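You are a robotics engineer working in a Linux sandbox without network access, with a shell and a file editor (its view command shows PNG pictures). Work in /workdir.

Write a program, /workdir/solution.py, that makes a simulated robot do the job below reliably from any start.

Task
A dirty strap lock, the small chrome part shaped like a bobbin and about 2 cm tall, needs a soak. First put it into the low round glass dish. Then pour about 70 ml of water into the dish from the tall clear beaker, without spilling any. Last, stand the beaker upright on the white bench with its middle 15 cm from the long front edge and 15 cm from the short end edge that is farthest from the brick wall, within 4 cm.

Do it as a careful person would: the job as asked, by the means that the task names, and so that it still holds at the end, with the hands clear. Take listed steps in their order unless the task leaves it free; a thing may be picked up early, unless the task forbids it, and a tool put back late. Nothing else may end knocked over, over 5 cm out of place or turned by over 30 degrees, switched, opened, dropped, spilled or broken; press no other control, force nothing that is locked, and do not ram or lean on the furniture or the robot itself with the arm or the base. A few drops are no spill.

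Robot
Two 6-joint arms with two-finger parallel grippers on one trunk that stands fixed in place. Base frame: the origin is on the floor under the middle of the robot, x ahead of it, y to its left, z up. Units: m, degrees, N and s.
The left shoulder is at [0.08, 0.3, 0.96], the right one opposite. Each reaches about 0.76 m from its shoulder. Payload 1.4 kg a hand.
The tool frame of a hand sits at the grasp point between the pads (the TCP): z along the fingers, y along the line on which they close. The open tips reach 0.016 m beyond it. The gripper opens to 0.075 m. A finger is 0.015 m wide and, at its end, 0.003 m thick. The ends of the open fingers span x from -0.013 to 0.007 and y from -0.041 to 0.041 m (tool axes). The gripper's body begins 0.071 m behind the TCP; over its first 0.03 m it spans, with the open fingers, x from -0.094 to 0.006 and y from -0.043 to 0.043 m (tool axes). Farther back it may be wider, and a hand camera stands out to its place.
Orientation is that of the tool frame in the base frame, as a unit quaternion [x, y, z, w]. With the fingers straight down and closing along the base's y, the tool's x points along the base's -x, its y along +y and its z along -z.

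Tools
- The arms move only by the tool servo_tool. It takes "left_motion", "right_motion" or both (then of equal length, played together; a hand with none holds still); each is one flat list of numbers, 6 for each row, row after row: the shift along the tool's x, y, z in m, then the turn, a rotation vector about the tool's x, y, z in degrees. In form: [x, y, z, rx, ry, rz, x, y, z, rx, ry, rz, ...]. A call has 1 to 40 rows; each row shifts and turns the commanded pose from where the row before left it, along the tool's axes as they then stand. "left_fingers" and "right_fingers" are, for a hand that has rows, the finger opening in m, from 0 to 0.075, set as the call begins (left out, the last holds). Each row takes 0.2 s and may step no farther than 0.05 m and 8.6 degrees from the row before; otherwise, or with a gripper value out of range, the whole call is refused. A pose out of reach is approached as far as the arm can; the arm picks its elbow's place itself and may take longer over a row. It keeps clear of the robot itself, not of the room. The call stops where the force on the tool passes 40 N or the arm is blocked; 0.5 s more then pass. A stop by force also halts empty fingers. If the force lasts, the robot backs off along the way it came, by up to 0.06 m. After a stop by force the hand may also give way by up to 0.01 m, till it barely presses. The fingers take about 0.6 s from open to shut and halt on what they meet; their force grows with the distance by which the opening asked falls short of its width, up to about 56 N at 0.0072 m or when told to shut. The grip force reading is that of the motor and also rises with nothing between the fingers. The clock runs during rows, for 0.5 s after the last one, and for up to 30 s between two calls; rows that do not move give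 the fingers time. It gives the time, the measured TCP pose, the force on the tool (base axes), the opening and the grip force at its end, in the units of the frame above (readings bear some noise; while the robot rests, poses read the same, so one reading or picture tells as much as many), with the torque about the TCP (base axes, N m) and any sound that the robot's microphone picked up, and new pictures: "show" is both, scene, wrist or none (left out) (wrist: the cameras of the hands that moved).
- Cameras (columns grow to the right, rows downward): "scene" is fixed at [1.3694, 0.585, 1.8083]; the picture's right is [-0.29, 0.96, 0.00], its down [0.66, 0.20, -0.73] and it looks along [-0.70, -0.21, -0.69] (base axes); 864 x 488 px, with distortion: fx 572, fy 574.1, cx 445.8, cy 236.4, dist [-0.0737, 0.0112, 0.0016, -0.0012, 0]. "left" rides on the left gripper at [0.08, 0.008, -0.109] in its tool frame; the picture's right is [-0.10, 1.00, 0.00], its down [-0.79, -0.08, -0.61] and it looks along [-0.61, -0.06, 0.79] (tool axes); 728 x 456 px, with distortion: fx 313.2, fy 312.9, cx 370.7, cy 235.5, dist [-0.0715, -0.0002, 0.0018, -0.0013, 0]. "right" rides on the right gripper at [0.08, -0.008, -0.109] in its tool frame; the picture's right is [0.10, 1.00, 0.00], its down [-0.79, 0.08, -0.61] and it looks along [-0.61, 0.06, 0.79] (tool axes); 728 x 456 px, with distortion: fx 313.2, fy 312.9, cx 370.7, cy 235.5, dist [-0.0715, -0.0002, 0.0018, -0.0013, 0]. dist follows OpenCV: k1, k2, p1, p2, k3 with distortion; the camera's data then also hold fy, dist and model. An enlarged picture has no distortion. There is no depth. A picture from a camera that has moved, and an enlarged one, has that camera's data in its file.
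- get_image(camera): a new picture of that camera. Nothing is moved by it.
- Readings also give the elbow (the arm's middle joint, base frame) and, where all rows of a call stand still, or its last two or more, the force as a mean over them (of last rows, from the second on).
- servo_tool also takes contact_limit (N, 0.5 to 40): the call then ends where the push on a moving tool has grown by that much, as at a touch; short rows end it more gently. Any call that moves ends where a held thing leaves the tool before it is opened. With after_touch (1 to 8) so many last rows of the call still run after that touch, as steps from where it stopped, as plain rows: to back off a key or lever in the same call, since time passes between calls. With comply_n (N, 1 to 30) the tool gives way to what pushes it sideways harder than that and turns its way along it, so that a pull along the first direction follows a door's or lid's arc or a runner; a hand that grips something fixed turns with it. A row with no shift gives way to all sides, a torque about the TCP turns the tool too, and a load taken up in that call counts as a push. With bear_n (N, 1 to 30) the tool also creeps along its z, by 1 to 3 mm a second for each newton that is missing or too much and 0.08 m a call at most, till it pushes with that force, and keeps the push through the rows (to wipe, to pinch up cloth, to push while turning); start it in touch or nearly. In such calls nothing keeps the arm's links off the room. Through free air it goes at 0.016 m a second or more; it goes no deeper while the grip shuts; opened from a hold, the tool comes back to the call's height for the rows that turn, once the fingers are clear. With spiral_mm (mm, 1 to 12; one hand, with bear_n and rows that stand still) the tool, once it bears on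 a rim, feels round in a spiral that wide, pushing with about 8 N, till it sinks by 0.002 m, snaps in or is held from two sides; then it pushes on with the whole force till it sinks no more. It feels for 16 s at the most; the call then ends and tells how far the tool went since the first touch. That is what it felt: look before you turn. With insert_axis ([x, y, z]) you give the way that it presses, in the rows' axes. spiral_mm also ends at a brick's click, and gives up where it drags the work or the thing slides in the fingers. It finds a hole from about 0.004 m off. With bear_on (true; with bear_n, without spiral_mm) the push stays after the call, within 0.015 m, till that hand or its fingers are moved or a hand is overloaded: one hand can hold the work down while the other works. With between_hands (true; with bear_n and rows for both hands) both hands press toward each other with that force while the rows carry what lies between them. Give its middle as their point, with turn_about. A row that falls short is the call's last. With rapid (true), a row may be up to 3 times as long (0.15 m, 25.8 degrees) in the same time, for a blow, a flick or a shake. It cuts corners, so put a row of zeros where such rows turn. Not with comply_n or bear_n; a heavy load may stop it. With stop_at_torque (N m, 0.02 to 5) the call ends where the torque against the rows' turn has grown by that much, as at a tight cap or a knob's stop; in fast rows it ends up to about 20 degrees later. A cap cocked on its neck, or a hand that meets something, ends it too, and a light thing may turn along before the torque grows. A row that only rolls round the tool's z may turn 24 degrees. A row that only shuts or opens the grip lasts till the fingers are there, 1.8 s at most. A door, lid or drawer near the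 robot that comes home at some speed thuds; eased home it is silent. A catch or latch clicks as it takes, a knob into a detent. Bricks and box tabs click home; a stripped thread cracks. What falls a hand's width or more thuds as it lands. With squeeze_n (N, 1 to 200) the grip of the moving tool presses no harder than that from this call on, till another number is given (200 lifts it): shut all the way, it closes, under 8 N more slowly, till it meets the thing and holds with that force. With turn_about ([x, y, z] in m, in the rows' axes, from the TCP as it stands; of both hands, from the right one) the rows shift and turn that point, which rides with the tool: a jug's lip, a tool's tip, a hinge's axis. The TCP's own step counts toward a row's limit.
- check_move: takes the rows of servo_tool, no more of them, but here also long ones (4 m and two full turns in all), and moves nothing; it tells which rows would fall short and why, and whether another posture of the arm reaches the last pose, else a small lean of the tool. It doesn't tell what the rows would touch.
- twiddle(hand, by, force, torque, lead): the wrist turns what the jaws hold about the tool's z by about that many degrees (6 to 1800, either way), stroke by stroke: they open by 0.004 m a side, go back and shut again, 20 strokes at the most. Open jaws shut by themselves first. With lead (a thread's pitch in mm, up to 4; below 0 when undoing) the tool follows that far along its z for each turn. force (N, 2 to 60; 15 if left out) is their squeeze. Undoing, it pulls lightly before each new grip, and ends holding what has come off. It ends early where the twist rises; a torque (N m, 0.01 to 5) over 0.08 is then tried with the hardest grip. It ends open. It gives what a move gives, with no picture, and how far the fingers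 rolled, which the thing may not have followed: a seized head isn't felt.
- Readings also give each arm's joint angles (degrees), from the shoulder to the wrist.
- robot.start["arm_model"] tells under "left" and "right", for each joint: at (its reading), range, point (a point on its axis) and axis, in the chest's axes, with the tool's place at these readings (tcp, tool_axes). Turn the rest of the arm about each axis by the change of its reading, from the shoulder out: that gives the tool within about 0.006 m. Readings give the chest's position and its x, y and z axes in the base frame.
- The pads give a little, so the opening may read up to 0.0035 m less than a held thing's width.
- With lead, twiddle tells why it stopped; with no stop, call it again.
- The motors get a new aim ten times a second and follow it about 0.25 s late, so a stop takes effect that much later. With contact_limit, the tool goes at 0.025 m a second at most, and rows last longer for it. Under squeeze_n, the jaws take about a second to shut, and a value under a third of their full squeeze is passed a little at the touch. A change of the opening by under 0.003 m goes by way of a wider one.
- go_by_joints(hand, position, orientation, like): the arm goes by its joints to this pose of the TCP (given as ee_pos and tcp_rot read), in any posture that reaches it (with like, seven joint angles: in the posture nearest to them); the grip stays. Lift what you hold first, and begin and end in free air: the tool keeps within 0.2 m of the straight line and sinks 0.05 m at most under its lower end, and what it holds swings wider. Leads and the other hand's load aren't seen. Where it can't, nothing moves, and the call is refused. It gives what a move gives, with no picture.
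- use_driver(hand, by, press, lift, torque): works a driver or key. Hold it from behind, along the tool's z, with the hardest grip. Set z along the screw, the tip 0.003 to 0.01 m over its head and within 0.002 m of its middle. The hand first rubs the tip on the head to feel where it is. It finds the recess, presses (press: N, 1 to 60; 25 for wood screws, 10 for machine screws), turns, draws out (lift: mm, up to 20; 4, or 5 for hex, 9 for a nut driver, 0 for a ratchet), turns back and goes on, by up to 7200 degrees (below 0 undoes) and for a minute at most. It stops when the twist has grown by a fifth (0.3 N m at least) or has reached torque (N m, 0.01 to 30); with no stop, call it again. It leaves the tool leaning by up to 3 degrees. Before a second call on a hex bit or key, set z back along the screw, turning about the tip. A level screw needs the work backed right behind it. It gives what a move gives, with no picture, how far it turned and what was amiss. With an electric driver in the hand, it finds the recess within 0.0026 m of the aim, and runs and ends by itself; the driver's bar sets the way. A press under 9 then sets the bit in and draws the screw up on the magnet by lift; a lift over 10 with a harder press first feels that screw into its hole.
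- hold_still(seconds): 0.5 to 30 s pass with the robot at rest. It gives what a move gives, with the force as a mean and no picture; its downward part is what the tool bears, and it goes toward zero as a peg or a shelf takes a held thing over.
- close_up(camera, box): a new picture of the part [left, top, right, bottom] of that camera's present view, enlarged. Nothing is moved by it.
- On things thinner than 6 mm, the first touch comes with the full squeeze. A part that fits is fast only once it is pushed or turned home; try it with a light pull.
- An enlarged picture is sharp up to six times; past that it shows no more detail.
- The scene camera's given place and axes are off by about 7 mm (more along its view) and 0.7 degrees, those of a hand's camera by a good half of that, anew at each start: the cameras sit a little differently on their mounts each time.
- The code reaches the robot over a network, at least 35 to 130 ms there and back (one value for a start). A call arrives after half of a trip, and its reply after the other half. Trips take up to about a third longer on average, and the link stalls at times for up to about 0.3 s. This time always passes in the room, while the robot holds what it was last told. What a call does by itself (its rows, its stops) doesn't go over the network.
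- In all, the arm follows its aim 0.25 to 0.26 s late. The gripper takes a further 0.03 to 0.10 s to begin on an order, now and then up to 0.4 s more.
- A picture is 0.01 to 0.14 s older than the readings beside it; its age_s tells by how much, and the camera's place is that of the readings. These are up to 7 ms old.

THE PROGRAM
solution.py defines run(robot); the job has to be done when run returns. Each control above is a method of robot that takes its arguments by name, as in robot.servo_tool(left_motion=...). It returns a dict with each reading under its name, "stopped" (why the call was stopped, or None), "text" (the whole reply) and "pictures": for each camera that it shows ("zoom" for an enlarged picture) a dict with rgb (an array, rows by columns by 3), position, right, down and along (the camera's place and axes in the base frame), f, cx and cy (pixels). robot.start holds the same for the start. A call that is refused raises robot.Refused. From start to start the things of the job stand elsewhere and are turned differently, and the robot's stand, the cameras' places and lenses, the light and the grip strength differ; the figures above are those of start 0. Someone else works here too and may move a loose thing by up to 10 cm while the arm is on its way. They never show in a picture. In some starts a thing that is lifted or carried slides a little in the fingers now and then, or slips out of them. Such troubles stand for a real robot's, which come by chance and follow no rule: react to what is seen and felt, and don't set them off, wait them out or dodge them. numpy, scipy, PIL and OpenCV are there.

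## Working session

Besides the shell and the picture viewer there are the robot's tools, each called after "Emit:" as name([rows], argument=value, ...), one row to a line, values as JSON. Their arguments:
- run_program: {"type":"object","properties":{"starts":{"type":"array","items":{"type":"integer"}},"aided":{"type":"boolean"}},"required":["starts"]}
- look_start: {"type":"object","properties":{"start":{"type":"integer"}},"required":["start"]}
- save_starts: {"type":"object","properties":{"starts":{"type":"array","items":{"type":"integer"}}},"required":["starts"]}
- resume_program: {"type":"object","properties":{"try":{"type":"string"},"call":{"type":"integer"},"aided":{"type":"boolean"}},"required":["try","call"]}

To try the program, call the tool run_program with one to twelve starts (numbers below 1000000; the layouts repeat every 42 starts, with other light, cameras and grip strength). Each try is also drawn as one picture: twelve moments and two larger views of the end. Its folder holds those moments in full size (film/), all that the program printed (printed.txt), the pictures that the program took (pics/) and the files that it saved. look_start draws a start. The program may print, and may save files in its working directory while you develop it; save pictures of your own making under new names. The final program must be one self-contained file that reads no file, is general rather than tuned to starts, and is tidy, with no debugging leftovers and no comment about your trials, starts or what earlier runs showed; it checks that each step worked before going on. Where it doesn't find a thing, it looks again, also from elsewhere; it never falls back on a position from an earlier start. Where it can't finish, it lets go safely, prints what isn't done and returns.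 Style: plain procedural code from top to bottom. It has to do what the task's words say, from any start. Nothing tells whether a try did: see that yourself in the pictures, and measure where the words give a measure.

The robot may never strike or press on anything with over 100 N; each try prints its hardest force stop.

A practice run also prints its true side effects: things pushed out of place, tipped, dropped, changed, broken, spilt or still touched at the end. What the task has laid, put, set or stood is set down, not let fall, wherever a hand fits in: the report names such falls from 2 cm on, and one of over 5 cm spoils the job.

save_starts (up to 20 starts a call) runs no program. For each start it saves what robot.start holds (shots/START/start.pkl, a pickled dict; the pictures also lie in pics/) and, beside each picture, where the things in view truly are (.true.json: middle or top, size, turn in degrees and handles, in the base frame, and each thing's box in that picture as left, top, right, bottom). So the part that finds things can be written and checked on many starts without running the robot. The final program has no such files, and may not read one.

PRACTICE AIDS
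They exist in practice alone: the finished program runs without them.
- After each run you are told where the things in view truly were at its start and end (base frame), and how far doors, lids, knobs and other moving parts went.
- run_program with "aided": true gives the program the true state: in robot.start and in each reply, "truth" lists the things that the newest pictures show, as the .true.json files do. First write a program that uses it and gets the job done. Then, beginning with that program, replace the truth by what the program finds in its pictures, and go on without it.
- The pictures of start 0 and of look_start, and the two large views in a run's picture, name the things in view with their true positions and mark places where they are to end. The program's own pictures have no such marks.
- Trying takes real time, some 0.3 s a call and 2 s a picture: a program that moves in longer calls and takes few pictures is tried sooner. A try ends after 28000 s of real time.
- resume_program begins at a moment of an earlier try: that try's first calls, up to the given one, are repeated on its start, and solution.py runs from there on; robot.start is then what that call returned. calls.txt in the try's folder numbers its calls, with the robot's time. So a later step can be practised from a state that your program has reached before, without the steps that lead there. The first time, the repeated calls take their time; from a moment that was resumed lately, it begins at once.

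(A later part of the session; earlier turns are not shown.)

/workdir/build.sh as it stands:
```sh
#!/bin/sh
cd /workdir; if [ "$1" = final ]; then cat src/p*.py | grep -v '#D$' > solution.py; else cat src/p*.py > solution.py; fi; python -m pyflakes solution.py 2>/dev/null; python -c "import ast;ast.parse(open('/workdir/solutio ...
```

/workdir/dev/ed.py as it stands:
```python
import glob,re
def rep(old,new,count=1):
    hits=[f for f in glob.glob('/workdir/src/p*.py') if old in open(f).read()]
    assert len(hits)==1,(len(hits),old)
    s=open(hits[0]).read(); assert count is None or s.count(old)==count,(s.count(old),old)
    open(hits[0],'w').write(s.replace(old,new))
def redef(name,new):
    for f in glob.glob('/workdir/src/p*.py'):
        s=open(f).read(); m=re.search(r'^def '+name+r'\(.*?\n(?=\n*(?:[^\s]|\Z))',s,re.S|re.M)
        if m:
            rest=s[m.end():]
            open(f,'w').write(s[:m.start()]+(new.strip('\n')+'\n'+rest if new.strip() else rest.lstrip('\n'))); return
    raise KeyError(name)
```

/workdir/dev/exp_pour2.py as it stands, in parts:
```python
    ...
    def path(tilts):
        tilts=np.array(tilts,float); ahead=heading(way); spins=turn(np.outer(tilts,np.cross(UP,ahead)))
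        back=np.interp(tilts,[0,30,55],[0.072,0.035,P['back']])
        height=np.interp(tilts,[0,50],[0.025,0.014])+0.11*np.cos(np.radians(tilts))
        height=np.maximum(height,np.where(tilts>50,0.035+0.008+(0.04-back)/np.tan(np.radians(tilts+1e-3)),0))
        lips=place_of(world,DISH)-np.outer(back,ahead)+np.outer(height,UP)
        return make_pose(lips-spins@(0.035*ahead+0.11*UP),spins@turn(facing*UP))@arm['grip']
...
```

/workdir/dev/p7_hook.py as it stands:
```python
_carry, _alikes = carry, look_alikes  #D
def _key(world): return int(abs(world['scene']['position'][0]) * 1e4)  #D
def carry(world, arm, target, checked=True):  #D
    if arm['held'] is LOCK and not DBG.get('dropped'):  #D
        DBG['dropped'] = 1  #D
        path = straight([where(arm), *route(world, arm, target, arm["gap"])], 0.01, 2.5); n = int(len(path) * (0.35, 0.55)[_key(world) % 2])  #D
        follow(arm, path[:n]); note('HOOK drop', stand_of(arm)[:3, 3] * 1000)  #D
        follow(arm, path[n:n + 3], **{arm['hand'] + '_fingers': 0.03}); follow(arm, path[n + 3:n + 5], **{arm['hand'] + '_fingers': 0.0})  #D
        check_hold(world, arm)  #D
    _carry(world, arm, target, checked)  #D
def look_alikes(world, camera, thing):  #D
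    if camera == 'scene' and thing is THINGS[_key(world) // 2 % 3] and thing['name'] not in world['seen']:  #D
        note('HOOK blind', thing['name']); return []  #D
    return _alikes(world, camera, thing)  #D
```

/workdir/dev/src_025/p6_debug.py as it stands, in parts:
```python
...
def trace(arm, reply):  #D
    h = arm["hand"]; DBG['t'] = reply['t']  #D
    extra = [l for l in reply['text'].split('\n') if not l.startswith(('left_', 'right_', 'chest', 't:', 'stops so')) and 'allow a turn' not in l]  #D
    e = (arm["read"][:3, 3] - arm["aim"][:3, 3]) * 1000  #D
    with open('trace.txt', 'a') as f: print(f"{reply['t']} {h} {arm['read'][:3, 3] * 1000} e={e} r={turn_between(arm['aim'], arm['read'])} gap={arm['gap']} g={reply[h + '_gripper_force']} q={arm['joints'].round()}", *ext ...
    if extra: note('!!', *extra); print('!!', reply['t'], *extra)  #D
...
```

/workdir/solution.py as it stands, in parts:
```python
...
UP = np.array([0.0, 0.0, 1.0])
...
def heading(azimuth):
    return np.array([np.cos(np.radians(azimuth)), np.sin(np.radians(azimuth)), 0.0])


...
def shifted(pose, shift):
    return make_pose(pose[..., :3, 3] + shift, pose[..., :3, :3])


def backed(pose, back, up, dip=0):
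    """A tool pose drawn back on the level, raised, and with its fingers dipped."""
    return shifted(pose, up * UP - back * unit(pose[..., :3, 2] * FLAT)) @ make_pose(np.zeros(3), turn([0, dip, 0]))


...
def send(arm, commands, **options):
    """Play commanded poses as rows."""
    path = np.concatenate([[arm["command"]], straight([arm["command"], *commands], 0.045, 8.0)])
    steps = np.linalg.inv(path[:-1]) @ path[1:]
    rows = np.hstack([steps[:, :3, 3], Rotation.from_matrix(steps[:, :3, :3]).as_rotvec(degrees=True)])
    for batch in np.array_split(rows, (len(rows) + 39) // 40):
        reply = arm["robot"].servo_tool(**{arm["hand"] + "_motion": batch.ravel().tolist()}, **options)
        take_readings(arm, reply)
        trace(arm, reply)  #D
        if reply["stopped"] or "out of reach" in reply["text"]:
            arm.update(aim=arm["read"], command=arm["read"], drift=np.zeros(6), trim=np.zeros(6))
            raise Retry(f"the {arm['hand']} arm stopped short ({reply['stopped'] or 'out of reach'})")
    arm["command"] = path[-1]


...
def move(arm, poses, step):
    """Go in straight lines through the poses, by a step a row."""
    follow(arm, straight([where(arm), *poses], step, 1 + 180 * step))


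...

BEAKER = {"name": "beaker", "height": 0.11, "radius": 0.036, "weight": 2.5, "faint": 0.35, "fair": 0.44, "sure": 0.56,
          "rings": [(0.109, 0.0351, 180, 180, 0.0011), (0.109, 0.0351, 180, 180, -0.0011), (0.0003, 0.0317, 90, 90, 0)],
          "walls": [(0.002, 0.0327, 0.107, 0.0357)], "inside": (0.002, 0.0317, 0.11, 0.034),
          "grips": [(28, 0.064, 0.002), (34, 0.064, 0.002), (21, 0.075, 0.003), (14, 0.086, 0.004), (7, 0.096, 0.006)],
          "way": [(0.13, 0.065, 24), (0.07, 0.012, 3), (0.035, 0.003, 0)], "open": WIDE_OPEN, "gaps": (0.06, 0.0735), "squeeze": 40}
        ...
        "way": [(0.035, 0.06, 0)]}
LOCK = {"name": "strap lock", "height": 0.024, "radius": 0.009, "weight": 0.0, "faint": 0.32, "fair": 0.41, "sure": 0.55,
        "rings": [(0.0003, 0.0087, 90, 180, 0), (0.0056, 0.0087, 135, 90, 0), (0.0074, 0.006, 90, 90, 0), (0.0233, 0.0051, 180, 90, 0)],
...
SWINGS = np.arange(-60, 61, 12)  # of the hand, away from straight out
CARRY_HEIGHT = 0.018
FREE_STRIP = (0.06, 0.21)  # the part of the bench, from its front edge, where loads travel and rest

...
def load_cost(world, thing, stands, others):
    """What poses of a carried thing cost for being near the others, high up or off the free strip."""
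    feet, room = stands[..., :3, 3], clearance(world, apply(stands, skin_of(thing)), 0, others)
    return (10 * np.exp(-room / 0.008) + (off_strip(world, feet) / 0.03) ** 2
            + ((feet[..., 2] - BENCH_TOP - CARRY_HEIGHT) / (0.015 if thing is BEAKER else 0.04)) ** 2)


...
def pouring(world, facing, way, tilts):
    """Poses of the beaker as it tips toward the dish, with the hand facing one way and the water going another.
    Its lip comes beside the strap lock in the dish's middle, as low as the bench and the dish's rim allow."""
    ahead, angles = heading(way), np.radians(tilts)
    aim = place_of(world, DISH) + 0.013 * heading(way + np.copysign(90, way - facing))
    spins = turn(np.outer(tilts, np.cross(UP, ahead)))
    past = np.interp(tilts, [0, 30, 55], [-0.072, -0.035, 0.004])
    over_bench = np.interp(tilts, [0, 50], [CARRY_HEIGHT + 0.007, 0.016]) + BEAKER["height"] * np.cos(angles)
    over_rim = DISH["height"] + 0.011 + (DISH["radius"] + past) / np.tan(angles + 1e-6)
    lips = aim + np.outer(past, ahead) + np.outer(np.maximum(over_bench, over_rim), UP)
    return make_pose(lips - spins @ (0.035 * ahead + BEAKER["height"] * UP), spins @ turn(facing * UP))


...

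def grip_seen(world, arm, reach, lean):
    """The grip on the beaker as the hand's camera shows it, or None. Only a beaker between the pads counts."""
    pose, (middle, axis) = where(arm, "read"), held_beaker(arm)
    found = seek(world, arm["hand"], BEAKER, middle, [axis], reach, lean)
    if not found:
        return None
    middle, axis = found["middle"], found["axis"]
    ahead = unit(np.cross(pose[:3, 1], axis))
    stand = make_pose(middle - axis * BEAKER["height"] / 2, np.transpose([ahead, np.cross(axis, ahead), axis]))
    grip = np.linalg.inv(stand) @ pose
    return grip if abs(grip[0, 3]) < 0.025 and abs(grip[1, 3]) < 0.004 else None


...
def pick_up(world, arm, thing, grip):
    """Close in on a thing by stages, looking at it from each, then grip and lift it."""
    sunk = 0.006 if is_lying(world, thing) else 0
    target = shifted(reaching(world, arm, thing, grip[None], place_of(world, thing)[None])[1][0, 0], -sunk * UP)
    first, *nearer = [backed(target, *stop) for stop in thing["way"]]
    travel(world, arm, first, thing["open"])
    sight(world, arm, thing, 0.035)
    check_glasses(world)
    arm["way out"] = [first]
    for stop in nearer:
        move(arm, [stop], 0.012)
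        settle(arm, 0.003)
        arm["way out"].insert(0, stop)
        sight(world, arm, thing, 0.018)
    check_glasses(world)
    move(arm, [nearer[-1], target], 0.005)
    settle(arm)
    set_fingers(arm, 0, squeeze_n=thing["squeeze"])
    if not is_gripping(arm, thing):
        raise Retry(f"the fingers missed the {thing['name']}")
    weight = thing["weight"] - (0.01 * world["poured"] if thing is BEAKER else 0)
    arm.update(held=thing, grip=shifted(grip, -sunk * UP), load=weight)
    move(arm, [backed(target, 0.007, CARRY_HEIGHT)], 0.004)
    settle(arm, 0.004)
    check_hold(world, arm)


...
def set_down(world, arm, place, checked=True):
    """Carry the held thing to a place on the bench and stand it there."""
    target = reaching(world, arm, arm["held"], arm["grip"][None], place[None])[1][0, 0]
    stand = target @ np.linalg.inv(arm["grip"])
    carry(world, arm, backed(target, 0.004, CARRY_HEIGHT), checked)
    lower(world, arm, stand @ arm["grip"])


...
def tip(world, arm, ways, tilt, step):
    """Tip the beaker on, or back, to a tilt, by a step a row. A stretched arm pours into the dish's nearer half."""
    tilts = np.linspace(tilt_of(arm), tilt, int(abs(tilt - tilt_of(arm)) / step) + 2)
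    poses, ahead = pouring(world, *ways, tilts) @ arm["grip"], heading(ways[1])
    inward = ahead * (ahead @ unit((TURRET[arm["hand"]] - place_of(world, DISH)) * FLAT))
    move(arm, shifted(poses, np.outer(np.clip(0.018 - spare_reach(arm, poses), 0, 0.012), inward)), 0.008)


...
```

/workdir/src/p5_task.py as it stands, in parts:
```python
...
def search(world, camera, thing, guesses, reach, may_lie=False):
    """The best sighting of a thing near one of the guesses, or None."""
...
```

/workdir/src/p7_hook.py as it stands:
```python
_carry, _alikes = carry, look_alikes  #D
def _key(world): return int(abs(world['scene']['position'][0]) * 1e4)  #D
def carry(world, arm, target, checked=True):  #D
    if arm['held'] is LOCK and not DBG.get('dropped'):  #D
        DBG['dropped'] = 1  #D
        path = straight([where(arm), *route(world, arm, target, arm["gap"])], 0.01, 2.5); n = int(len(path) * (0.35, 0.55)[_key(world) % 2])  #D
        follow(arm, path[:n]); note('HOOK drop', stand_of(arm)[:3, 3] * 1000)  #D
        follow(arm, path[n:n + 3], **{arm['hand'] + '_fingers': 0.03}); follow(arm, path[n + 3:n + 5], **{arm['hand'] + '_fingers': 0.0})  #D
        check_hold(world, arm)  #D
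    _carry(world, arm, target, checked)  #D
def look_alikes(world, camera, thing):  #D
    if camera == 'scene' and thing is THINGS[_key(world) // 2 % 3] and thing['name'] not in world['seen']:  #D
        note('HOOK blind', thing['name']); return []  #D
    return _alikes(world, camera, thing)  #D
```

View /workdir/dev/m.jpg

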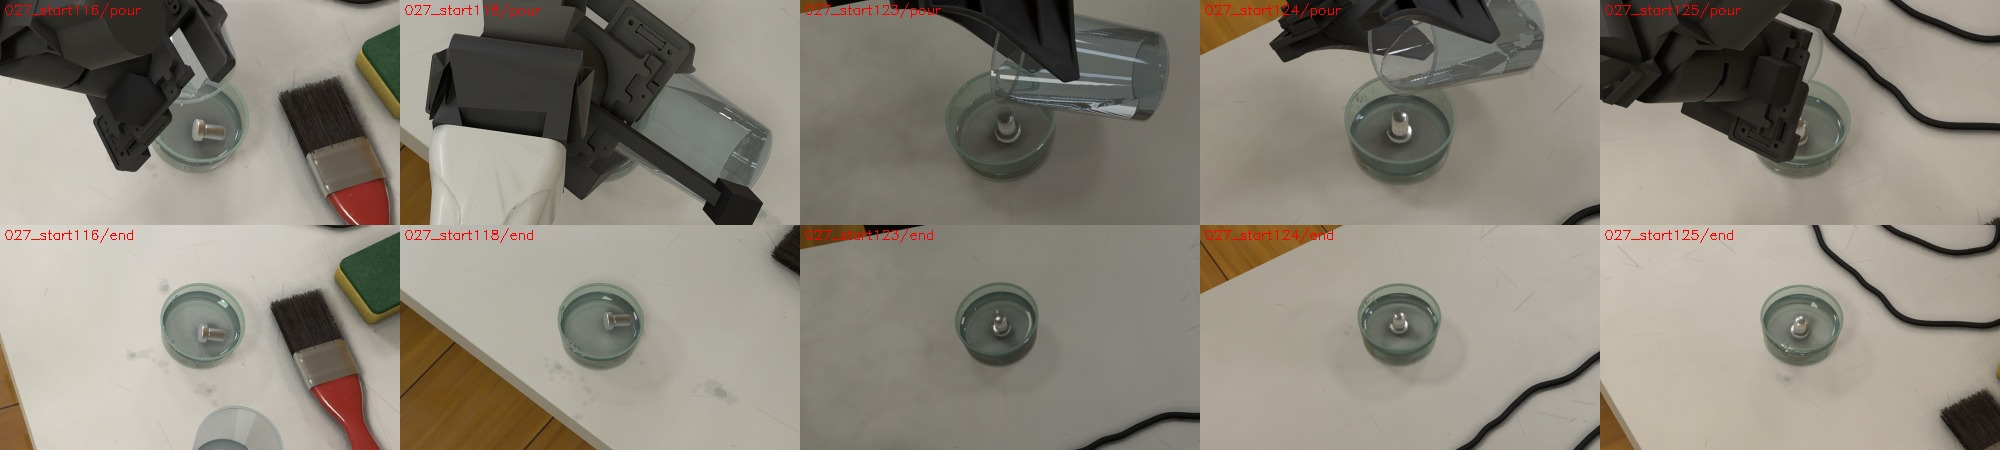

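```bash
cd /workdir; python - <<'EOF'
import glob,re
for f in sorted(glob.glob('runs/02[5-7]_*/trace.txt')):
    L=open(f).read().split('\n')
    for i in range(1,len(L)-3):
        g=lambda l:(float(re.search(r'gap=(\S+)',l)[1]),float(re.search(r' g=(\S+)',l)[1]))
        if L[i] and L[i+2] and 0.06<g(L[i-1])[0]<0.073 and g(L[i-1])[1]>20 and g(L[i])[1]<1:
            print(f[5:17],' | '.join(re.search(r'e=.*?\] r=.*?\]',l)[0] for l in L[i:i+3]), 'OUT' if 'reach' in L[i] else '')
EOF
grep -n "450.9\|452.8" runs/027_start118/calls.txt | cut -c1-400
```

```text
025_start101 e=[-13.6  10.5  16.9] r=[-0.6 -4.2  9. ] | e=[-0.4 -0.7  0.1] r=[ 0.   0.1 -0. ] | e=[-0.5 -0.5  0. ] r=[ 0.1  0.1 -0.1] 
025_start101 e=[-0.1  1.  -1.4] r=[0.2 0.6 0.2] | e=[-0.9  2.  -0.6] r=[0.1 0.5 0.2] | e=[  0.4  -1.8 -14.7] r=[-0.4  1.3 -0.3] 
025_start101 e=[0.6 0.3 4.6] r=[0.2 0.1 0.1] | e=[-1.2  0.8  0.9] r=[-0.   0.1  0.4] | e=[-4.  -2.2 -1.6] r=[ 0.  -0.5 -0.3] 
025_start101 e=[ 1.2  0.5 -1.5] r=[ 0.2  0.3 -0. ] | e=[-1.4 -2.   5.2] r=[-0.6 -0.6  0.1] | e=[-0.6 -2.1 -2.2] r=[0.  0.4 0.1] 
025_start101 e=[-0.   1.9 -2.7] r=[0.1 0.6 0.3] | e=[ 0.6 -1.6  2.4] r=[ 0.2 -0.6  0.2] | e=[-0.6 -2.2  7.3] r=[-0.4 -1.1  0.3] 
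025_start101 e=[-0.2 -0.7 -0.6] r=[-0.   0.2 -0.1] | e=[-2.8 -1.2 -0.3] r=[-0.  -0.2  0.3] | e=[-2.8 -0.9  1.2] r=[ 0.2 -0.4 -0.3] 
025_start102 e=[ 0.7 -0.5  0.5] r=[-0.  -0.4  0.3] | e=[-0.4  0.2 -1.1] r=[0.4 0.1 0.1] | e=[-0.7 -0.4  1.3] r=[ 0.1 -0.5  0.1] 
025_start102 e=[ 0.4 -0.9 -1.5] r=[ 0.   0.3 -0.5] | e=[-0.7 -0.3  3.9] r=[ 0.4 -0.3  0.2] | e=[-0.6 -0.1  0.6] r=[0.1 0.1 0.2] 
025_start102 e=[-1.4 -0.   0.2] r=[ 0.2 -0.2 -0. ] | e=[ 2.2 -0.3 -1.7] r=[-0.1 -0.3 -0.2] | e=[ 0.7 -0.8  2.5] r=[ 0.1 -0.8 -0.3] 
025_start102 e=[ 0.4 -1.   4.3] r=[ 0.2 -0.5 -0.3] | e=[-1.1 -1.6 -0.8] r=[-0.2  0.  -0.3] | e=[-2.1  1.2  0.3] r=[-0.1  0.1  0.2] 
025_start103 e=[ 2.   2.1 -1.2] r=[-0.2  0.3  0.2] | e=[ 0.  -2.   2.8] r=[-0.1 -0.1 -0.3] | e=[ 0.2 -1.8  2.8] r=[-0.1 -0.1 -0.2] 
025_start103 e=[-0.5 -0.2  0. ] r=[-0.6 -0.  -0.5] | e=[0.8 0.1 1.1] r=[-0.2 -0.6 -0.2] | e=[ 1.8 -2.   8.3] r=[-0.5 -1.5 -0. ] 
025_start103 e=[ 0.9 -4.   8.1] r=[-1.5 -1.4 -0.3] | e=[ 0.   0.  -0.1] r=[0. 0. 0.] | e=[ -2.6   3.8 -29.3] r=[-0.2  0.3  0.1] OUT
025_start104 e=[-2.4 -0.2  2. ] r=[-0.3 -0.4  0.1] | e=[ 0.  -2.2  0. ] r=[-0.1  0.2 -0. ] | e=[-1.6 -3.1  1.3] r=[ 0.3 -0.2 -0.3] 
025_start104 e=[ 0.8 -1.7  0. ] r=[ 0.1  0.4 -0. ] | e=[0.3 0.4 0.8] r=[-0.2 -0.   0.1] | e=[ 1.  -0.3  1.5] r=[-0.3 -0.4  0.1] 
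025_start104 e=[-0.2 -0.1 -0.6] r=[ 0.1 -0.1 -0.2] | e=[2.2 0.1 3.8] r=[ 0.4 -0.9 -0.3] | e=[3.7 1.1 4.9] r=[ 0.4 -1.3 -0.2] 
025_start104 e=[3.7 0.8 4.3] r=[ 0.2 -1.2  0.3] | e=[-0.1 -0.6 -1.1] r=[-0.   0.2  0.2] | e=[ 1.  -0.4  2. ] r=[ 0.  -0.5  0.1] 
025_start107 e=[-2.5  1.3  2.9] r=[ 0.4 -0.3  0.1] | e=[-1.6  1.8 -2.5] r=[0.4 0.1 0.3] | e=[-2.8 -3.1  2.2] r=[-0.  -0.4  0.1] 
025_start107 e=[-0.7  0.8 -0.8] r=[-0.2  0.5 -0.6] | e=[-1.1 -0.8  4.3] r=[ 0.5 -0.1 -0. ] | e=[-0.5  0.8 -2.2] r=[-0.2  0.3  0. ] 
025_start107 e=[-0.2 -1.  -1.8] r=[-0.2 -0.1 -0.3] | e=[ 1.  -1.3  2.4] r=[ 0.1 -0.7 -0. ] | e=[ 1.8 -0.3  4.2] r=[-0.  -0.8 -0.2] 
025_start107 e=[-0.9 -0.9 -0.2] r=[ 0.1  0.3 -0.3] | e=[-0.2 -0.1 -0.8] r=[ 0.2  0.3 -0.3] | e=[-2.9  2.1  0.7] r=[ 0.2  0.1 -0. ] 
025_start108 e=[-0.   0.1 -2. ] r=[-0.2  0.3  0.3] | e=[-0.9 -0.9  1.1] r=[-0.2  0.1 -0.4] | e=[-1.  -1.1  2.1] r=[-0.   0.1 -0.4] 
025_start108 e=[-0.4  2.6  0.3] r=[ 0.1 -0.2  0.1] | e=[ 2.1 -0.2  8.5] r=[-0.5 -1.2 -0.5] | e=[ 1.2 -0.5 10.8] r=[-0.8 -1.  -0.1] 
025_start108 e=[-0.1 -0.7 -8.1] r=[ 0.5  0.4 -0.2] | e=[-0.5  0.8  0.3] r=[ 0.1  0.3 -0.1] | e=[2.9 1.4 0.6] r=[-0.4  0.6 -0.3] 
025_start109 e=[ 0.5 -0.  -1.3] r=[ 0.   0.4 -0.2] | e=[-0.3 -0.6  1.9] r=[-0.6 -0.3 -0.2] | e=[-0.3 -0.7  0.9] r=[-0.2  0.1  0.1] 
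025_start109 e=[-0.8  1.   1.8] r=[-0.5 -0.2  0.1] | e=[-0.7 -1.6  6.9] r=[-0.5 -1.  -0.3] | e=[ 0.2 -1.1  1.5] r=[-0.3 -0.3 -0.3] 
025_start109 e=[-1.  -1.5  6.1] r=[-0.7 -0.7 -0.1] | e=[-2.2 -0.3 -1.1] r=[ 0.2 -0.2 -0.1] | e=[-3.   0.3  0.7] r=[ 0.4 -0.5 -0.1] 
025_start110 e=[ 0.7  0.3 -1.2] r=[0.1 0.4 0.3] | e=[0.9 1.5 0.7] r=[ 0.4 -0.3 -0. ] | e=[1.  2.2 4.6] r=[ 0.4 -0.5 -0.1] 
025_start110 e=[-1.5 -1.1 -0.3] r=[-0.2  0.2  0.1] | e=[1.6 0.6 2.6] r=[-0.4 -0.8  0. ] | e=[1.  0.7 0.7] r=[-0.1 -0.3 -0. ] 
025_start110 e=[ 1.8 -0.2  1.1] r=[-0.1 -0.4 -0.2] | e=[2.1 1.8 0.4] r=[ 0.2 -0.1 -0.2] | e=[ 0.1 -0.4  2. ] r=[ 0.1 -0.2  0.1] 
025_start110 e=[1.  0.7 4.8] r=[ 0.3 -0.6  0.2] | e=[-0.5  0.4 -0.6] r=[0.2 0.  0.1] | e=[-2.8  1.3 -0.2] r=[-0.2 -0.1 -0. ] 
025_start111 e=[-0.  -0.5 -0.9] r=[ 0.3  0.2 -0.3] | e=[0.2 0.3 2.1] r=[0.2 0.  0.3] | e=[ 0.4 -0.1  2.2] r=[-0.1 -0.2  0. ] 
025_start111 e=[-1.6 -2.5  1.2] r=[ 0.2 -0.1 -0.1] | e=[2.7 1.2 1.6] r=[ 0.2 -0.9  0.6] | e=[ 3.8 -0.1  2.1] r=[-0.2 -1.2  0.4] 
025_start111 e=[-1.1 -0.2 -0.8] r=[ 0.3  0.3 -0.2] | e=[ 0.8 -1.  -2.7] r=[-0.1  0.5 -0.3] | e=[ 0.3  0.2 -2.9] r=[-0.1  0.2  0.4] 
025_start112 e=[ 0.5 -2.1  5.8] r=[-0.5 -0.6  0. ] | e=[-0.3 -1.9 -1.5] r=[-0.1  0.2 -0.2] | e=[-2.5 -0.3 -0.1] r=[ 0.1  0.1 -0.2] 
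025_start112 e=[-0.8 -0.2 -2.2] r=[-0.   0.2 -0.1] | e=[-1.5  0.1  3.2] r=[-0.1 -0.   0. ] | e=[-1.   0.6  2.1] r=[-0.1 -0.   0.1] 
025_start112 e=[-2.2 -0.5 -0.3] r=[-0.1 -0.  -0.3] | e=[1.6 2.6 3.9] r=[-0.1 -0.3  0. ] | e=[0.2 0.7 6.9] r=[-0.2 -1.  -0.1] 
025_start112 e=[-1.2 -0.1  0.3] r=[-0.1 -0.3 -0.2] | e=[-0.7  0.2  1.1] r=[-0.2  0.3 -0.4] | e=[-1.   3.   1.5] r=[-0.2 -0.1 -0.3] 
025_start113 e=[-0.8 -1.4 -1.8] r=[-0.  -0.  -0.2] | e=[-1.3 -1.2 -1.9] r=[-0.1  0.5 -0.3] | e=[-3.3  0.7  3.2] r=[ 0.3 -0.4  0.1] 
025_start113 e=[-0.6 -2.3 -1.3] r=[0.1 0.5 0. ] | e=[-0.4  0.3  4.4] r=[ 0.5 -0.4  0.3] | e=[ 0.2 -0.7 -1.1] r=[0.  0.2 0. ] 
025_start113 e=[-3.4  1.2  2.2] r=[ 0.3 -0.7 -0.1] | e=[1.6 0.9 2. ] r=[ 0.3 -0.5  0.2] | e=[2.  1.3 1.6] r=[ 0.2 -0.9  0.1] 
025_start113 e=[ 1.4  1.2 -0.7] r=[ 0.  -0.1  0. ] | e=[ 1.   0.8 -2.4] r=[-0.3  0.1 -0.1] | e=[-3.1  1.1 -2.3] r=[0.1 0.5 0. ] 
025_start99/ e=[2.  0.9 5.3] r=[ 0.1 -0.9  0.1] | e=[-0.5  1.4 -1. ] r=[ 0.2 -0.1  0.4] | e=[-3.4 -0.  -0.3] r=[-0.1 -0.   0.3] 
025_start99/ e=[ 0.9  0.8 -0.6] r=[0.  0.1 0.2] | e=[-0.7  1.2  2.4] r=[-0.2 -0.4 -0.1] | e=[-1.  -0.3  1.5] r=[ 0.1 -0.3 -0.2] 
025_start99/ e=[-1.4  2.   1.7] r=[-0.  -0.3  0.3] | e=[ 0.3 -0.4  3.8] r=[ 0.1 -0.9  0.1] | e=[ 0.9 -0.5  0.7] r=[-0.1 -0.4  0. ] 
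025_start99/ e=[0.  0.1 7.2] r=[-0.7 -0.5  0.2] | e=[-1.6 -0.2  0.3] r=[0.1 0.2 0.2] | e=[-3.6  1.3  2.4] r=[ 0.2 -0.3  0. ] 
025_start99/ e=[3.3 1.3 5.8] r=[ 0.4 -1.3  0.3] | e=[1.2 0.6 0.2] r=[ 0.1 -0.1  0.3] | e=[-2.1  1.3  0.4] r=[-0.1 -0.3  0.1] 
026_start118 e=[ 0.3  0.9 -0.5] r=[-0.3  0.3  0.4] | e=[-2.1  0.3  1.4] r=[-0.3 -0.2  0. ] | e=[2.  0.8 0.2] r=[ 0.1 -0.2 -0.1] 
026_start118 e=[0.3 1.5 1.8] r=[-0.1 -0.3  0.1] | e=[2.3 2.  0.4] r=[ 0.1 -0.1  0.4] | e=[-1.3 -0.3 -4. ] r=[-0.   0.4 -0.4] 
026_start118 e=[ 0.  -0.3 -1.3] r=[0.2 0.5 0. ] | e=[-1.3  0.6  1.4] r=[ 0.3 -0.   0.2] | e=[0.8 1.4 1.1] r=[ 0.  -0.2  0. ] 
026_start118 e=[-1.6 -0.1  0.5] r=[ 0.1 -0.2  0.2] | e=[0.5 0.3 1.8] r=[ 0.1 -0.8 -0.2] | e=[1.5 0.7 5.6] r=[ 0.  -1.1 -0.3] 
026_start118 e=[-0.6 -0.2  5.3] r=[ 0.2 -0.5 -0.3] | e=[-1.8 -0.5 -1.7] r=[-0.1  0.2 -0.5] | e=[-0.4  3.7 -1.4] r=[-0.1  0.3  0.1] 
026_start120 e=[-0.6 -3.2 -5.2] r=[-0.3 -0.8 -0.6] | e=[-0.1 -1.9 -2.1] r=[-0.   0.2 -0.2] | e=[0.2 1.5 1. ] r=[-0.1 -0.4 -0.1] 
026_start120 e=[ 1.8 -1.3 -2.1] r=[ 0.1  0.3 -0.3] | e=[-0.2 -2.4  2.5] r=[ 0.  -0.1 -0.2] | e=[-0.5 -1.4  0.3] r=[0.2 0.2 0.2] 
026_start120 e=[ 1.7  1.4 -4.9] r=[-0.4  0.8 -0.2] | e=[ 2.6 -2.3  0.5] r=[ 0.  -0.1 -0.4] | e=[ 2.8 -3.   4.8] r=[ 0.2 -0.8 -0.3] 
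026_start120 e=[ 1.  -1.1 -3.3] r=[-0.  -0.5 -0.6] | e=[-0.2 -4.5 -1.2] r=[-0.5  0.1 -0.1] | e=[-1.8 -1.2 -1.1] r=[-0.3 -0.1  0. ] 
026_start120 e=[ 0.8  1.5 -3.1] r=[-0.1 -0.7  0.4] | e=[-1.  -1.8 -0.6] r=[-0.3  0.4  0.4] | e=[-2.3 -3.  -0.6] r=[-0.1  0.2  0.2] 
026_start120 e=[ 3.  -0.5  2.8] r=[ 0.  -0.2 -0.1] | e=[-0.2 -3.8 -0.8] r=[-0.5  0.2  0. ] | e=[-2.5 -2.5  1.3] r=[-0.3 -0.1  0. ] 
026_start120 e=[ 0.  -0.7  1.9] r=[-0.2 -0.3  0.4] | e=[-0.7 -3.1  0.1] r=[-0.4  0.   0.3] | e=[-2.7 -2.1 -0.5] r=[-0.1  0.4 -0.1] 
026_start121 e=[-0.1  0.5  0.3] r=[ 0.1 -0.5  0.4] | e=[ 0.1 -0.5 -0.8] r=[0.1 0.2 0.2] | e=[-0.7 -0.5  3.3] r=[ 0.2 -0.1 -0.1] 
026_start121 e=[ 0.2  9.  21.7] r=[-0.8 -3.9  0.6] | e=[ 0.   0.2 -0.2] r=[0.  0.2 0. ] | e=[ 0.   0.3 -0.2] r=[0.  0.2 0. ] 
026_start121 e=[ 0.2  0.1 -1.7] r=[-0.2  0.3  0.4] | e=[-3.1  1.2  3. ] r=[-0.1 -0.3  0.2] | e=[-2.4  0.4 -0.7] r=[-0.   0.2  0. ] 
026_start121 e=[-2.1 -0.1 -3.1] r=[0.2 0.4 0.6] | e=[ 0.  -0.3  9.5] r=[-0.2 -1.6  0.1] | e=[-0.3 -1.8  1.5] r=[-0.2 -0.6  0. ] 
026_start121 e=[-1.1  0.4 -0.4] r=[-0.1 -0.   0.2] | e=[-3.3  1.1  0.6] r=[-0.1 -0.   0. ] | e=[-2.6  0.7  2.9] r=[ 0.2 -0.4 -0.2] 
026_start122 e=[ 0.1 -0.3  1.1] r=[-0.3 -0.3  0.1] | e=[ 1.8  0.5 -1.9] r=[ 0.4  0.4 -0.1] | e=[ 1.3 -0.1  0.2] r=[-0.   0.3 -0.3] 
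026_start122 e=[ 2.3 -0.  -1.4] r=[ 0.1  0.5 -0. ] | e=[ 0.1  0.9 -0. ] r=[ 0.1 -0.3 -0.2] | e=[ 0.1  0.9 -0. ] r=[ 0.4 -0.  -0.1] 
026_start122 e=[ 1.   0.5 -3.8] r=[-0.3  0.7 -0.2] | e=[1.6 0.1 2.1] r=[ 0.6 -0.7  0.2] | e=[ 3.6 -0.1  4.3] r=[ 0.2 -1.3 -0. ] 
026_start122 e=[1.1 1.3 5.7] r=[ 0.3 -1.2  0.2] | e=[ 0.   0.  -0.1] r=[0. 0. 0.] | e=[ -5.4  -0.1 -21.6] r=[ 0.3  0.5 -0.1] OUT
027_start116 e=[1.3 1.8 0.6] r=[0.  0.  0.5] | e=[-1.  -1.   2.5] r=[-0.3 -0.4 -0.3] | e=[ 0.3 -1.4 -1.1] r=[ 0.2 -0.  -0.2] 
027_start116 e=[-0.   1.2 -0.2] r=[-0.4 -0.2  0.3] | e=[ 1.4 -2.8  1.3] r=[-0.  -0.6 -0.2] | e=[ 0.8 -1.5  6.4] r=[-0.5 -1.2  0. ] 
027_start116 e=[ 0.1 -3.3  0.8] r=[-0.5 -0.4  0.3] | e=[-1.7 -3.2  0.6] r=[-0.4 -0.1 -0. ] | e=[-3.3 -3.5  2. ] r=[ 0.3 -0.6 -0.2] 
027_start118 e=[15.2 20.3 37. ] r=[-2.4 -4.3  1.1] | e=[0.4 0.5 0.2] r=[-0.1  0.   0.1] | e=[0.2 0.3 0.2] r=[-0.1  0.   0.1] 
027_start118 e=[37.5 45.8 30.1] r=[-2.5 -3.6  3.2] | e=[ 0.6  0.7 -0.6] r=[0. 0. 0.] | e=[ 0.5  0.5 -0.5] r=[0. 0. 0.] 
027_start118 e=[-1.7  0.4  0.4] r=[-0.5 -0.2  0.1] | e=[ 0.1 -0.4  2.1] r=[0.6 0.1 0.1] | e=[0.2 0.2 0.6] r=[0.1 0.1 0.1] 
027_start118 e=[-2.9  0.1 -0.6] r=[-0.4 -0.7  0. ] | e=[ 1.3 -1.6 -0.2] r=[ 0.2 -0.2 -0.1] | e=[ 1.7 -1.   7.1] r=[ 0.4 -1.3 -0.1] 
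027_start118 e=[1.3 1.1 7.6] r=[ 0.3 -0.8  0.1] | e=[0. 0. 0.] r=[0. 0. 0.] | e=[ -2.5   1.1 -26.6] r=[0.3 0.1 0.2] OUT
027_start123 e=[ 2.4  0.9 -0.9] r=[-0.1  0.2 -0.2] | e=[-1.3 -2.1  4. ] r=[-0.5 -0.2 -0. ] | e=[-0.1 -1.2 -0.2] r=[ 0.3  0.  -0.2] 
027_start123 e=[-0.3 -0.2 -3.1] r=[ 0.2  0.8 -0.1] | e=[ 0.7 -3.6  4.1] r=[-0.1 -0.7 -0.4] | e=[ 0.7 -2.9  6.7] r=[-0.7 -1.  -0.2] 
027_start123 e=[-0.6 -0.8 -7.4] r=[0.2 0.2 0.2] | e=[-0.  -1.8  0.8] r=[-0.  -0.2 -0. ] | e=[-1.1 -2.3  2.8] r=[ 0.1 -0.4 -0. ] 
027_start124 e=[ 1.9  1.5 -2.1] r=[-0.2  0.3  0.4] | e=[-1.8 -0.6  4.5] r=[-0.1 -0.4 -0. ] | e=[-1.2 -0.1  0.8] r=[ 0.1  0.  -0.1] 
027_start124 e=[ 0.9  0.2 -3.7] r=[-0.1  0.7  0.2] | e=[-0.6 -1.6  2.5] r=[-0.5 -0.6 -0.2] | e=[ 0.5 -1.4  4.2] r=[-0.5 -0.7 -0.1] 
027_start124 e=[-0.3 -0.4 -3.7] r=[ 0.2  0.2 -0.1] | e=[-2.1  0.3 -1.5] r=[ 0.1  0.2 -0.3] | e=[-3.  -1.3  1.2] r=[ 0.3 -0.3 -0.3] 
027_start124 e=[-0.6 -0.4  1.6] r=[ 0.  -0.3  0.2] | e=[-0.7 -0.3 -2.8] r=[-0.  -0.1  0.2] | e=[-3.6  1.5 -3.1] r=[-0.   0.1  0.2] 
027_start125 e=[0.5 0.8 0.4] r=[-0.2  0.4  0.3] | e=[-0.7 -0.1  3.1] r=[-0.4 -0.2  0.1] | e=[ 0.3 -0.8 -0.9] r=[0.1 0.1 0.3] 
027_start125 e=[-1.3  0.7  0. ] r=[-0.1  0.2  0.3] | e=[ 0.5 -0.8  2.7] r=[-0.1 -0.3  0.2] | e=[ 1.2 -1.4  5.7] r=[-0.  -1.   0.2] 
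027_start125 e=[ 0.7 -1.7 -0.3] r=[-0.3 -0.3  0. ] | e=[ 0.3 -0.8 -0.5] r=[-0.1  0.2  0. ] | e=[-1.8  0.1  1. ] r=[ 0.1 -0.4 -0. ] 
330:330 450.9 s servo_tool
331:331 452.8 s servo_tool
```

```bash
cd /workdir/dev; cat > e1.py <<'EOF'
from ed import *
rep('''        if reply["stopped"] or "out of reach" in reply["text"]:
''','''        if not reply["stopped"] and "short by 0.0 m" in reply["text"]:  # the robot has dropped only a turn from its command
            path[-1, :3, :3] = arm["read"][:3, :3]
        elif reply["stopped"] or "out of reach" in reply["text"]:
''')
rep('''    weight = thing["weight"] - (0.01 * world["poured"] if thing is BEAKER else 0)
    arm.update(held=thing, grip=shifted(grip, -sunk * UP), load=weight)
    move(arm, [backed(target, 0.007, CARRY_HEIGHT)], 0.004)
''','''    arm.update(held=thing, grip=shifted(grip, -sunk * UP), load=weight_of(world, thing))
    move(arm, [backed(target, 0.007, thing["lift"])], 0.004)
''')
rep('''def grip_seen(''','''def weight_of(world, thing):
    return thing["weight"] - (0.01 * world["poured"] if thing is BEAKER else 0)


def grip_seen(''')
rep('''    poses, ahead = pouring(world, *ways, tilts) @ arm["grip"], heading(ways[1])
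''','''    poses, ahead = pouring(world, *ways, tilts) @ arm["grip"], heading(ways[1])
    arm["load"] = weight_of(world, BEAKER)
''')
rep('CARRY_HEIGHT = 0.018\n','')
rep('BENCH_TOP - CARRY_HEIGHT)','BENCH_TOP - thing["lift"])')
rep('[CARRY_HEIGHT + 0.007, 0.016]','[BEAKER["lift"] + 0.007, 0.016]')
rep('backed(target, 0.004, CARRY_HEIGHT)','backed(target, 0.004, arm["held"]["lift"])')
rep('"weight": 2.5, ','"weight": 2.5, "lift": 0.018, ')
rep('"weight": 0.0, ','"weight": 0.0, "lift": 0.012, ')
rep('0.013 * heading(way','0.011 * heading(way')
EOF
python e1.py; cd ..; rm src/p7_hook.py; ./build.sh; grep -n CARRY_HEIGHT solution.py
```

```text
1481 solution.py
```

Emit:
run_program(starts=[126,128,129,131,133,134,136,139,148,152,157,159])

```text
start 126: the program ran to its end; ended at 276 s after 212 calls; force stops 0; side effects: none; picture: runs/028_start126/film.png
truly, at the start (base frame, m): chrome strap lock middle [0.672, 0.16, 0.952], turned 163.0 degrees; glass cleaning dish middle [0.625, 0.031, 0.958], turned 33.0 degrees; beaker of water middle [0.636, 0.274, 0.995], turned -97.0 degrees; bench front strip top [0.665, 0.33, 0.94], turned 0.0 degrees
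truly, at the end (base frame, m): chrome strap lock middle [0.625, 0.031, 0.956], turned 139.0 degrees; glass cleaning dish middle [0.625, 0.031, 0.958], turned 33.0 degrees; beaker of water middle [0.684, -0.128, 0.995], turned -141.0 degrees; bench front strip top [0.665, 0.33, 0.94], turned 0.0 degrees
The beaker holds 181 ml
68 ml have been poured
Done
end beaker 115.0; end dish 69.5; t 274.7 cpu 50

start 128: the program ran to its end; ended at 283 s after 226 calls; force stops 0; side effects: none; picture: runs/028_start128/film.png
truly, at the start (base frame, m): chrome strap lock middle [0.555, -0.029, 0.952], turned 138.0 degrees; glass cleaning dish middle [0.692, 0.029, 0.958], turned 42.0 degrees; beaker of water middle [0.59, 0.197, 0.995], turned 6.0 degrees; bench front strip top [0.615, 0.18, 0.94], turned 0.0 degrees
truly, at the end (base frame, m): chrome strap lock middle [0.708, 0.02, 0.956], turned -13.0 degrees; glass cleaning dish middle [0.692, 0.029, 0.958], turned 42.0 degrees; beaker of water middle [0.631, -0.268, 0.995], turned -39.0 degrees; bench front strip top [0.615, 0.18, 0.94], turned 0.0 degrees
The beaker holds 180 ml
Looking again: the left hand doesn't see the strap lock where it was
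66 ml have been poured
Done
end beaker 116.0; end dish 68.5; t 281.2 cpu 59

start 129: the program ran to its end; ended at 308 s after 238 calls; force stops 0; side effects: none; picture: runs/028_start129/film.png
truly, at the start (base frame, m): chrome strap lock middle [0.445, 0.136, 0.952], turned 74.0 degrees; glass cleaning dish middle [0.501, -0.042, 0.958], turned -136.0 degrees; beaker of water middle [0.605, 0.222, 0.995], turned -41.0 degrees; bench front strip top [0.515, 0.28, 0.94], turned 0.0 degrees; open-ended spanner middle [0.715, -0.279, 0.941], turned 5.0 degrees; dusting brush middle [0.67, -0.13, 0.948], turned 90.0 degrees
truly, at the end (base frame, m): chrome strap lock middle [0.503, -0.045, 0.956], turned 55.0 degrees; glass cleaning dish middle [0.501, -0.042, 0.958], turned -136.0 degrees; beaker of water middle [0.53, -0.175, 0.995], turned -83.0 degrees; bench front strip top [0.515, 0.28, 0.94], turned 0.0 degrees
truly, parts that move: amplifier power key slides from 0 (shut) to 2 (open) mm: -0 at the start, -0 to -0 on the way, -0 at the end
The beaker holds 183 ml
Looking again: the beaker is not where it was
Looking again: the beaker is not where it was
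73 ml have been poured
Done
end beaker 113.0; end dish 75.0; t 306.2 cpu 57

start 131: the program ran to its end; ended at 313 s after 241 calls; force stops 0; side effects: none; picture: runs/028_start131/film.png
truly, at the start (base frame, m): chrome strap lock middle [0.443, 0.132, 0.952], turned 7.0 degrees; glass cleaning dish middle [0.489, -0.08, 0.958], turned -167.0 degrees; beaker of water middle [0.547, 0.217, 0.995], turned 74.0 degrees; bench front strip top [0.515, 0.18, 0.94], turned 0.0 degrees
truly, at the end (base frame, m): chrome strap lock middle [0.491, -0.08, 0.956], turned -13.0 degrees; glass cleaning dish middle [0.489, -0.08, 0.958], turned -167.0 degrees; beaker of water middle [0.534, -0.271, 0.995], turned 11.0 degrees; bench front strip top [0.515, 0.18, 0.94], turned 0.0 degrees
The beaker holds 182 ml
Looking again: the right hand doesn't see the strap lock where it was
70 ml have been poured
Done
end beaker 114.5; end dish 71.5; t 311.3 cpu 66

start 133: the program ran to its end; ended at 228 s after 188 calls; force stops 0; side effects: none; picture: runs/028_start133/film.png
truly, at the start (base frame, m): chrome strap lock middle [0.655, 0.128, 0.952], turned 154.0 degrees; glass cleaning dish middle [0.598, 0.03, 0.958], turned -26.0 degrees; beaker of water middle [0.519, 0.169, 0.995], turned -130.0 degrees; bench front strip top [0.565, 0.28, 0.94], turned 0.0 degrees
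truly, at the end (base frame, m): chrome strap lock middle [0.599, 0.027, 0.956], turned 120.0 degrees; glass cleaning dish middle [0.596, 0.031, 0.958], turned -26.0 degrees; beaker of water middle [0.585, -0.169, 0.995], turned -162.0 degrees; bench front strip top [0.565, 0.28, 0.94], turned 0.0 degrees
The beaker holds 182 ml
67 ml have been poured
Done
end beaker 119.0; end dish 70.0; t 227.1 cpu 46

start 134: the program ran to its end; ended at 318 s after 259 calls; force stops 0; side effects: none; picture: runs/028_start134/film.png
truly, at the start (base frame, m): chrome strap lock middle [0.61, 0.125, 0.952], turned -50.0 degrees; glass cleaning dish middle [0.697, -0.046, 0.958], turned -135.0 degrees; beaker of water middle [0.678, 0.242, 0.995], turned -170.0 degrees; bench front strip top [0.615, 0.18, 0.94], turned 0.0 degrees
truly, at the end (base frame, m): chrome strap lock middle [0.698, -0.044, 0.952], turned -60.0 degrees; glass cleaning dish middle [0.697, -0.046, 0.958], turned -135.0 degrees; beaker of water middle [0.622, -0.275, 0.995], turned 140.0 degrees; bench front strip top [0.615, 0.18, 0.94], turned 0.0 degrees
truly, parts that move: tuner input socket turns from 0 (shut) to 360 (open) degrees: 0 at the start, 0 to 0 on the way, 0 at the end; amplifier volume knob turns from 0 (shut) to 300 (open) degrees: 0 at the start, 0 to 0 on the way, 0 at the end; amplifier gain knob turns from 0 (shut) to 300 (open) degrees: 150 at the start, 150 to 150 on the way, 150 at the end; amplifier power key slides from 0 (shut) to 2 (open) mm: -0 at the start, -0 to -0 on the way, -0 at the end
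The beaker holds 182 ml
68 ml have been poured
Done
end beaker 117.5; end dish 72.0; t 316.4 cpu 61

start 136: the program ran to its end; ended at 302 s after 248 calls; force stops 0; side effects: none; picture: runs/028_start136/film.png
truly, at the start (base frame, m): chrome strap lock middle [0.54, 0.202, 0.952], turned -55.0 degrees; glass cleaning dish middle [0.559, 0.013, 0.958], turned -17.0 degrees; beaker of water middle [0.623, 0.237, 0.995], turned -62.0 degrees; bench front strip top [0.565, 0.23, 0.94], turned 0.0 degrees; dusting brush middle [0.72, -0.18, 0.948], turned 90.0 degrees
truly, at the end (base frame, m): chrome strap lock middle [0.56, 0.012, 0.956], turned -95.0 degrees; glass cleaning dish middle [0.559, 0.013, 0.958], turned -17.0 degrees; beaker of water middle [0.592, -0.233, 0.995], turned -115.0 degrees; bench front strip top [0.565, 0.23, 0.94], turned 0.0 degrees
truly, parts that move: amplifier power key slides from 0 (shut) to 2 (open) mm: -0 at the start, -0 to -0 on the way, -0 at the end; amplifier volume knob turns from 0 (shut) to 300 (open) degrees: 0 at the start, 0 to 0 on the way, 0 at the end
The beaker holds 181 ml
Looking again: the left hand doesn't see the strap lock where it was
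68 ml have been poured
Done
end beaker 113.5; end dish 70.5; t 300.2 cpu 69

start 139: the program ran to its end; ended at 248 s after 182 calls; force stops 0; side effects: none; picture: runs/028_start139/film.png
truly, at the start (base frame, m): chrome strap lock middle [0.492, 0.062, 0.952], turned -96.0 degrees; glass cleaning dish middle [0.553, -0.025, 0.958], turned 20.0 degrees; beaker of water middle [0.58, 0.156, 0.995], turned 170.0 degrees; bench front strip top [0.565, 0.23, 0.94], turned 0.0 degrees; dusting brush middle [0.72, -0.18, 0.948], turned 90.0 degrees
truly, at the end (base frame, m): chrome strap lock middle [0.55, -0.024, 0.956], turned -103.0 degrees; glass cleaning dish middle [0.553, -0.025, 0.958], turned 20.0 degrees; beaker of water middle [0.586, -0.229, 0.995], turned 129.0 degrees; bench front strip top [0.565, 0.23, 0.94], turned 0.0 degrees
The beaker holds 182 ml
66 ml have been poured
Done
end beaker 114.5; end dish 69.0; t 246.6 cpu 46

start 148: the program ran to its end; ended at 254 s after 195 calls; force stops 0; side effects: none; picture: runs/028_start148/film.png
truly, at the start (base frame, m): chrome strap lock middle [0.674, 0.096, 0.952], turned -135.0 degrees; glass cleaning dish middle [0.662, -0.097, 0.958], turned -41.0 degrees; beaker of water middle [0.802, 0.166, 0.995], turned 47.0 degrees; bench front strip top [0.715, 0.18, 0.94], turned 0.0 degrees
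truly, at the end (base frame, m): chrome strap lock middle [0.675, -0.109, 0.956], turned -150.0 degrees; glass cleaning dish middle [0.662, -0.097, 0.958], turned -41.0 degrees; beaker of water middle [0.741, -0.265, 0.995], turned 16.0 degrees; bench front strip top [0.715, 0.18, 0.94], turned 0.0 degrees
truly, parts that move: amplifier power key slides from 0 (shut) to 2 (open) mm: -0 at the start, -0 to -0 on the way, -0 at the end; amplifier volume knob turns from 0 (shut) to 300 (open) degrees: 0 at the start, 0 to 0 on the way, 0 at the end; amplifier gain knob turns from 0 (shut) to 300 (open) degrees: 150 at the start, 150 to 150 on the way, 150 at the end
The beaker holds 180 ml
66 ml have been poured
Done
end beaker 114.0; end dish 70.5; t 252.5 cpu 45

start 152: the program ran to its end; ended at 105 s after 85 calls; force stops 0; side effects: none; picture: runs/028_start152/film.png
truly, at the start (base frame, m): chrome strap lock middle [0.584, -0.07, 0.952], turned 92.0 degrees; glass cleaning dish middle [0.712, 0.024, 0.958], turned 94.0 degrees; beaker of water middle [0.619, 0.141, 0.995], turned -32.0 degrees; bench front strip top [0.615, 0.18, 0.94], turned 0.0 degrees
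truly, at the end (base frame, m): chrome strap lock middle [0.729, 0.02, 0.956], turned 26.0 degrees; glass cleaning dish middle [0.712, 0.024, 0.958], turned 94.0 degrees; beaker of water middle [0.619, 0.141, 0.995], turned -32.0 degrees; bench front strip top [0.615, 0.18, 0.94], turned 0.0 degrees
truly, parts that move: amplifier power key slides from 0 (shut) to 2 (open) mm: -0 at the start, -0 to -0 on the way, -0 at the end
The beaker holds 180 ml
Not done: putting the strap lock into the dish, pouring the water, standing the beaker at its place (no way was found to move the strap lock within the arms' reach)
t 98.6 cpu 30

start 157: the program ran to its end; ended at 316 s after 252 calls; force stops 0; side effects: none; picture: runs/028_start157/film.png
truly, at the start (base frame, m): chrome strap lock middle [0.488, 0.205, 0.952], turned -112.0 degrees; glass cleaning dish middle [0.511, -0.021, 0.958], turned -130.0 degrees; beaker of water middle [0.542, 0.271, 0.995], turned 3.0 degrees; bench front strip top [0.565, 0.23, 0.94], turned 0.0 degrees; dusting brush middle [0.72, -0.18, 0.948], turned 90.0 degrees
truly, at the end (base frame, m): chrome strap lock middle [0.495, -0.014, 0.956], turned -141.0 degrees; glass cleaning dish middle [0.511, -0.021, 0.958], turned -130.0 degrees; beaker of water middle [0.58, -0.218, 0.995], turned -46.0 degrees; bench front strip top [0.565, 0.23, 0.94], turned 0.0 degrees
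The beaker holds 182 ml
Looking again: the beaker has slid in the fingers
Looking again: the beaker has slid in the fingers
68 ml have been poured
Done
end beaker 119.0; end dish 68.5; t 314.2 cpu 63

start 159: the program ran to its end; ended at 231 s after 187 calls; force stops 0; side effects: none; picture: runs/028_start159/film.png
truly, at the start (base frame, m): chrome strap lock middle [0.599, -0.162, 0.952], turned 39.0 degrees; glass cleaning dish middle [0.687, -0.053, 0.958], turned -4.0 degrees; beaker of water middle [0.698, 0.069, 0.995], turned 73.0 degrees; bench front strip top [0.615, 0.08, 0.94], turned 0.0 degrees
truly, at the end (base frame, m): chrome strap lock middle [0.689, -0.054, 0.952], turned 132.0 degrees; glass cleaning dish middle [0.687, -0.053, 0.958], turned -4.0 degrees; beaker of water middle [0.624, -0.375, 0.995], turned 21.0 degrees; bench front strip top [0.615, 0.08, 0.94], turned 0.0 degrees
truly, parts that move: amplifier power key slides from 0 (shut) to 2 (open) mm: -0 at the start, -0 to -0 on the way, -0 at the end; amplifier volume knob turns from 0 (shut) to 300 (open) degrees: 0 at the start, 0 to 0 on the way, 0 at the end; amplifier gain knob turns from 0 (shut) to 300 (open) degrees: 150 at the start, 150 to 150 on the way, 150 at the end
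The beaker holds 182 ml
67 ml have been poured
Done
end beaker 119.5; end dish 71.5; t 230.1 cpu 50
```

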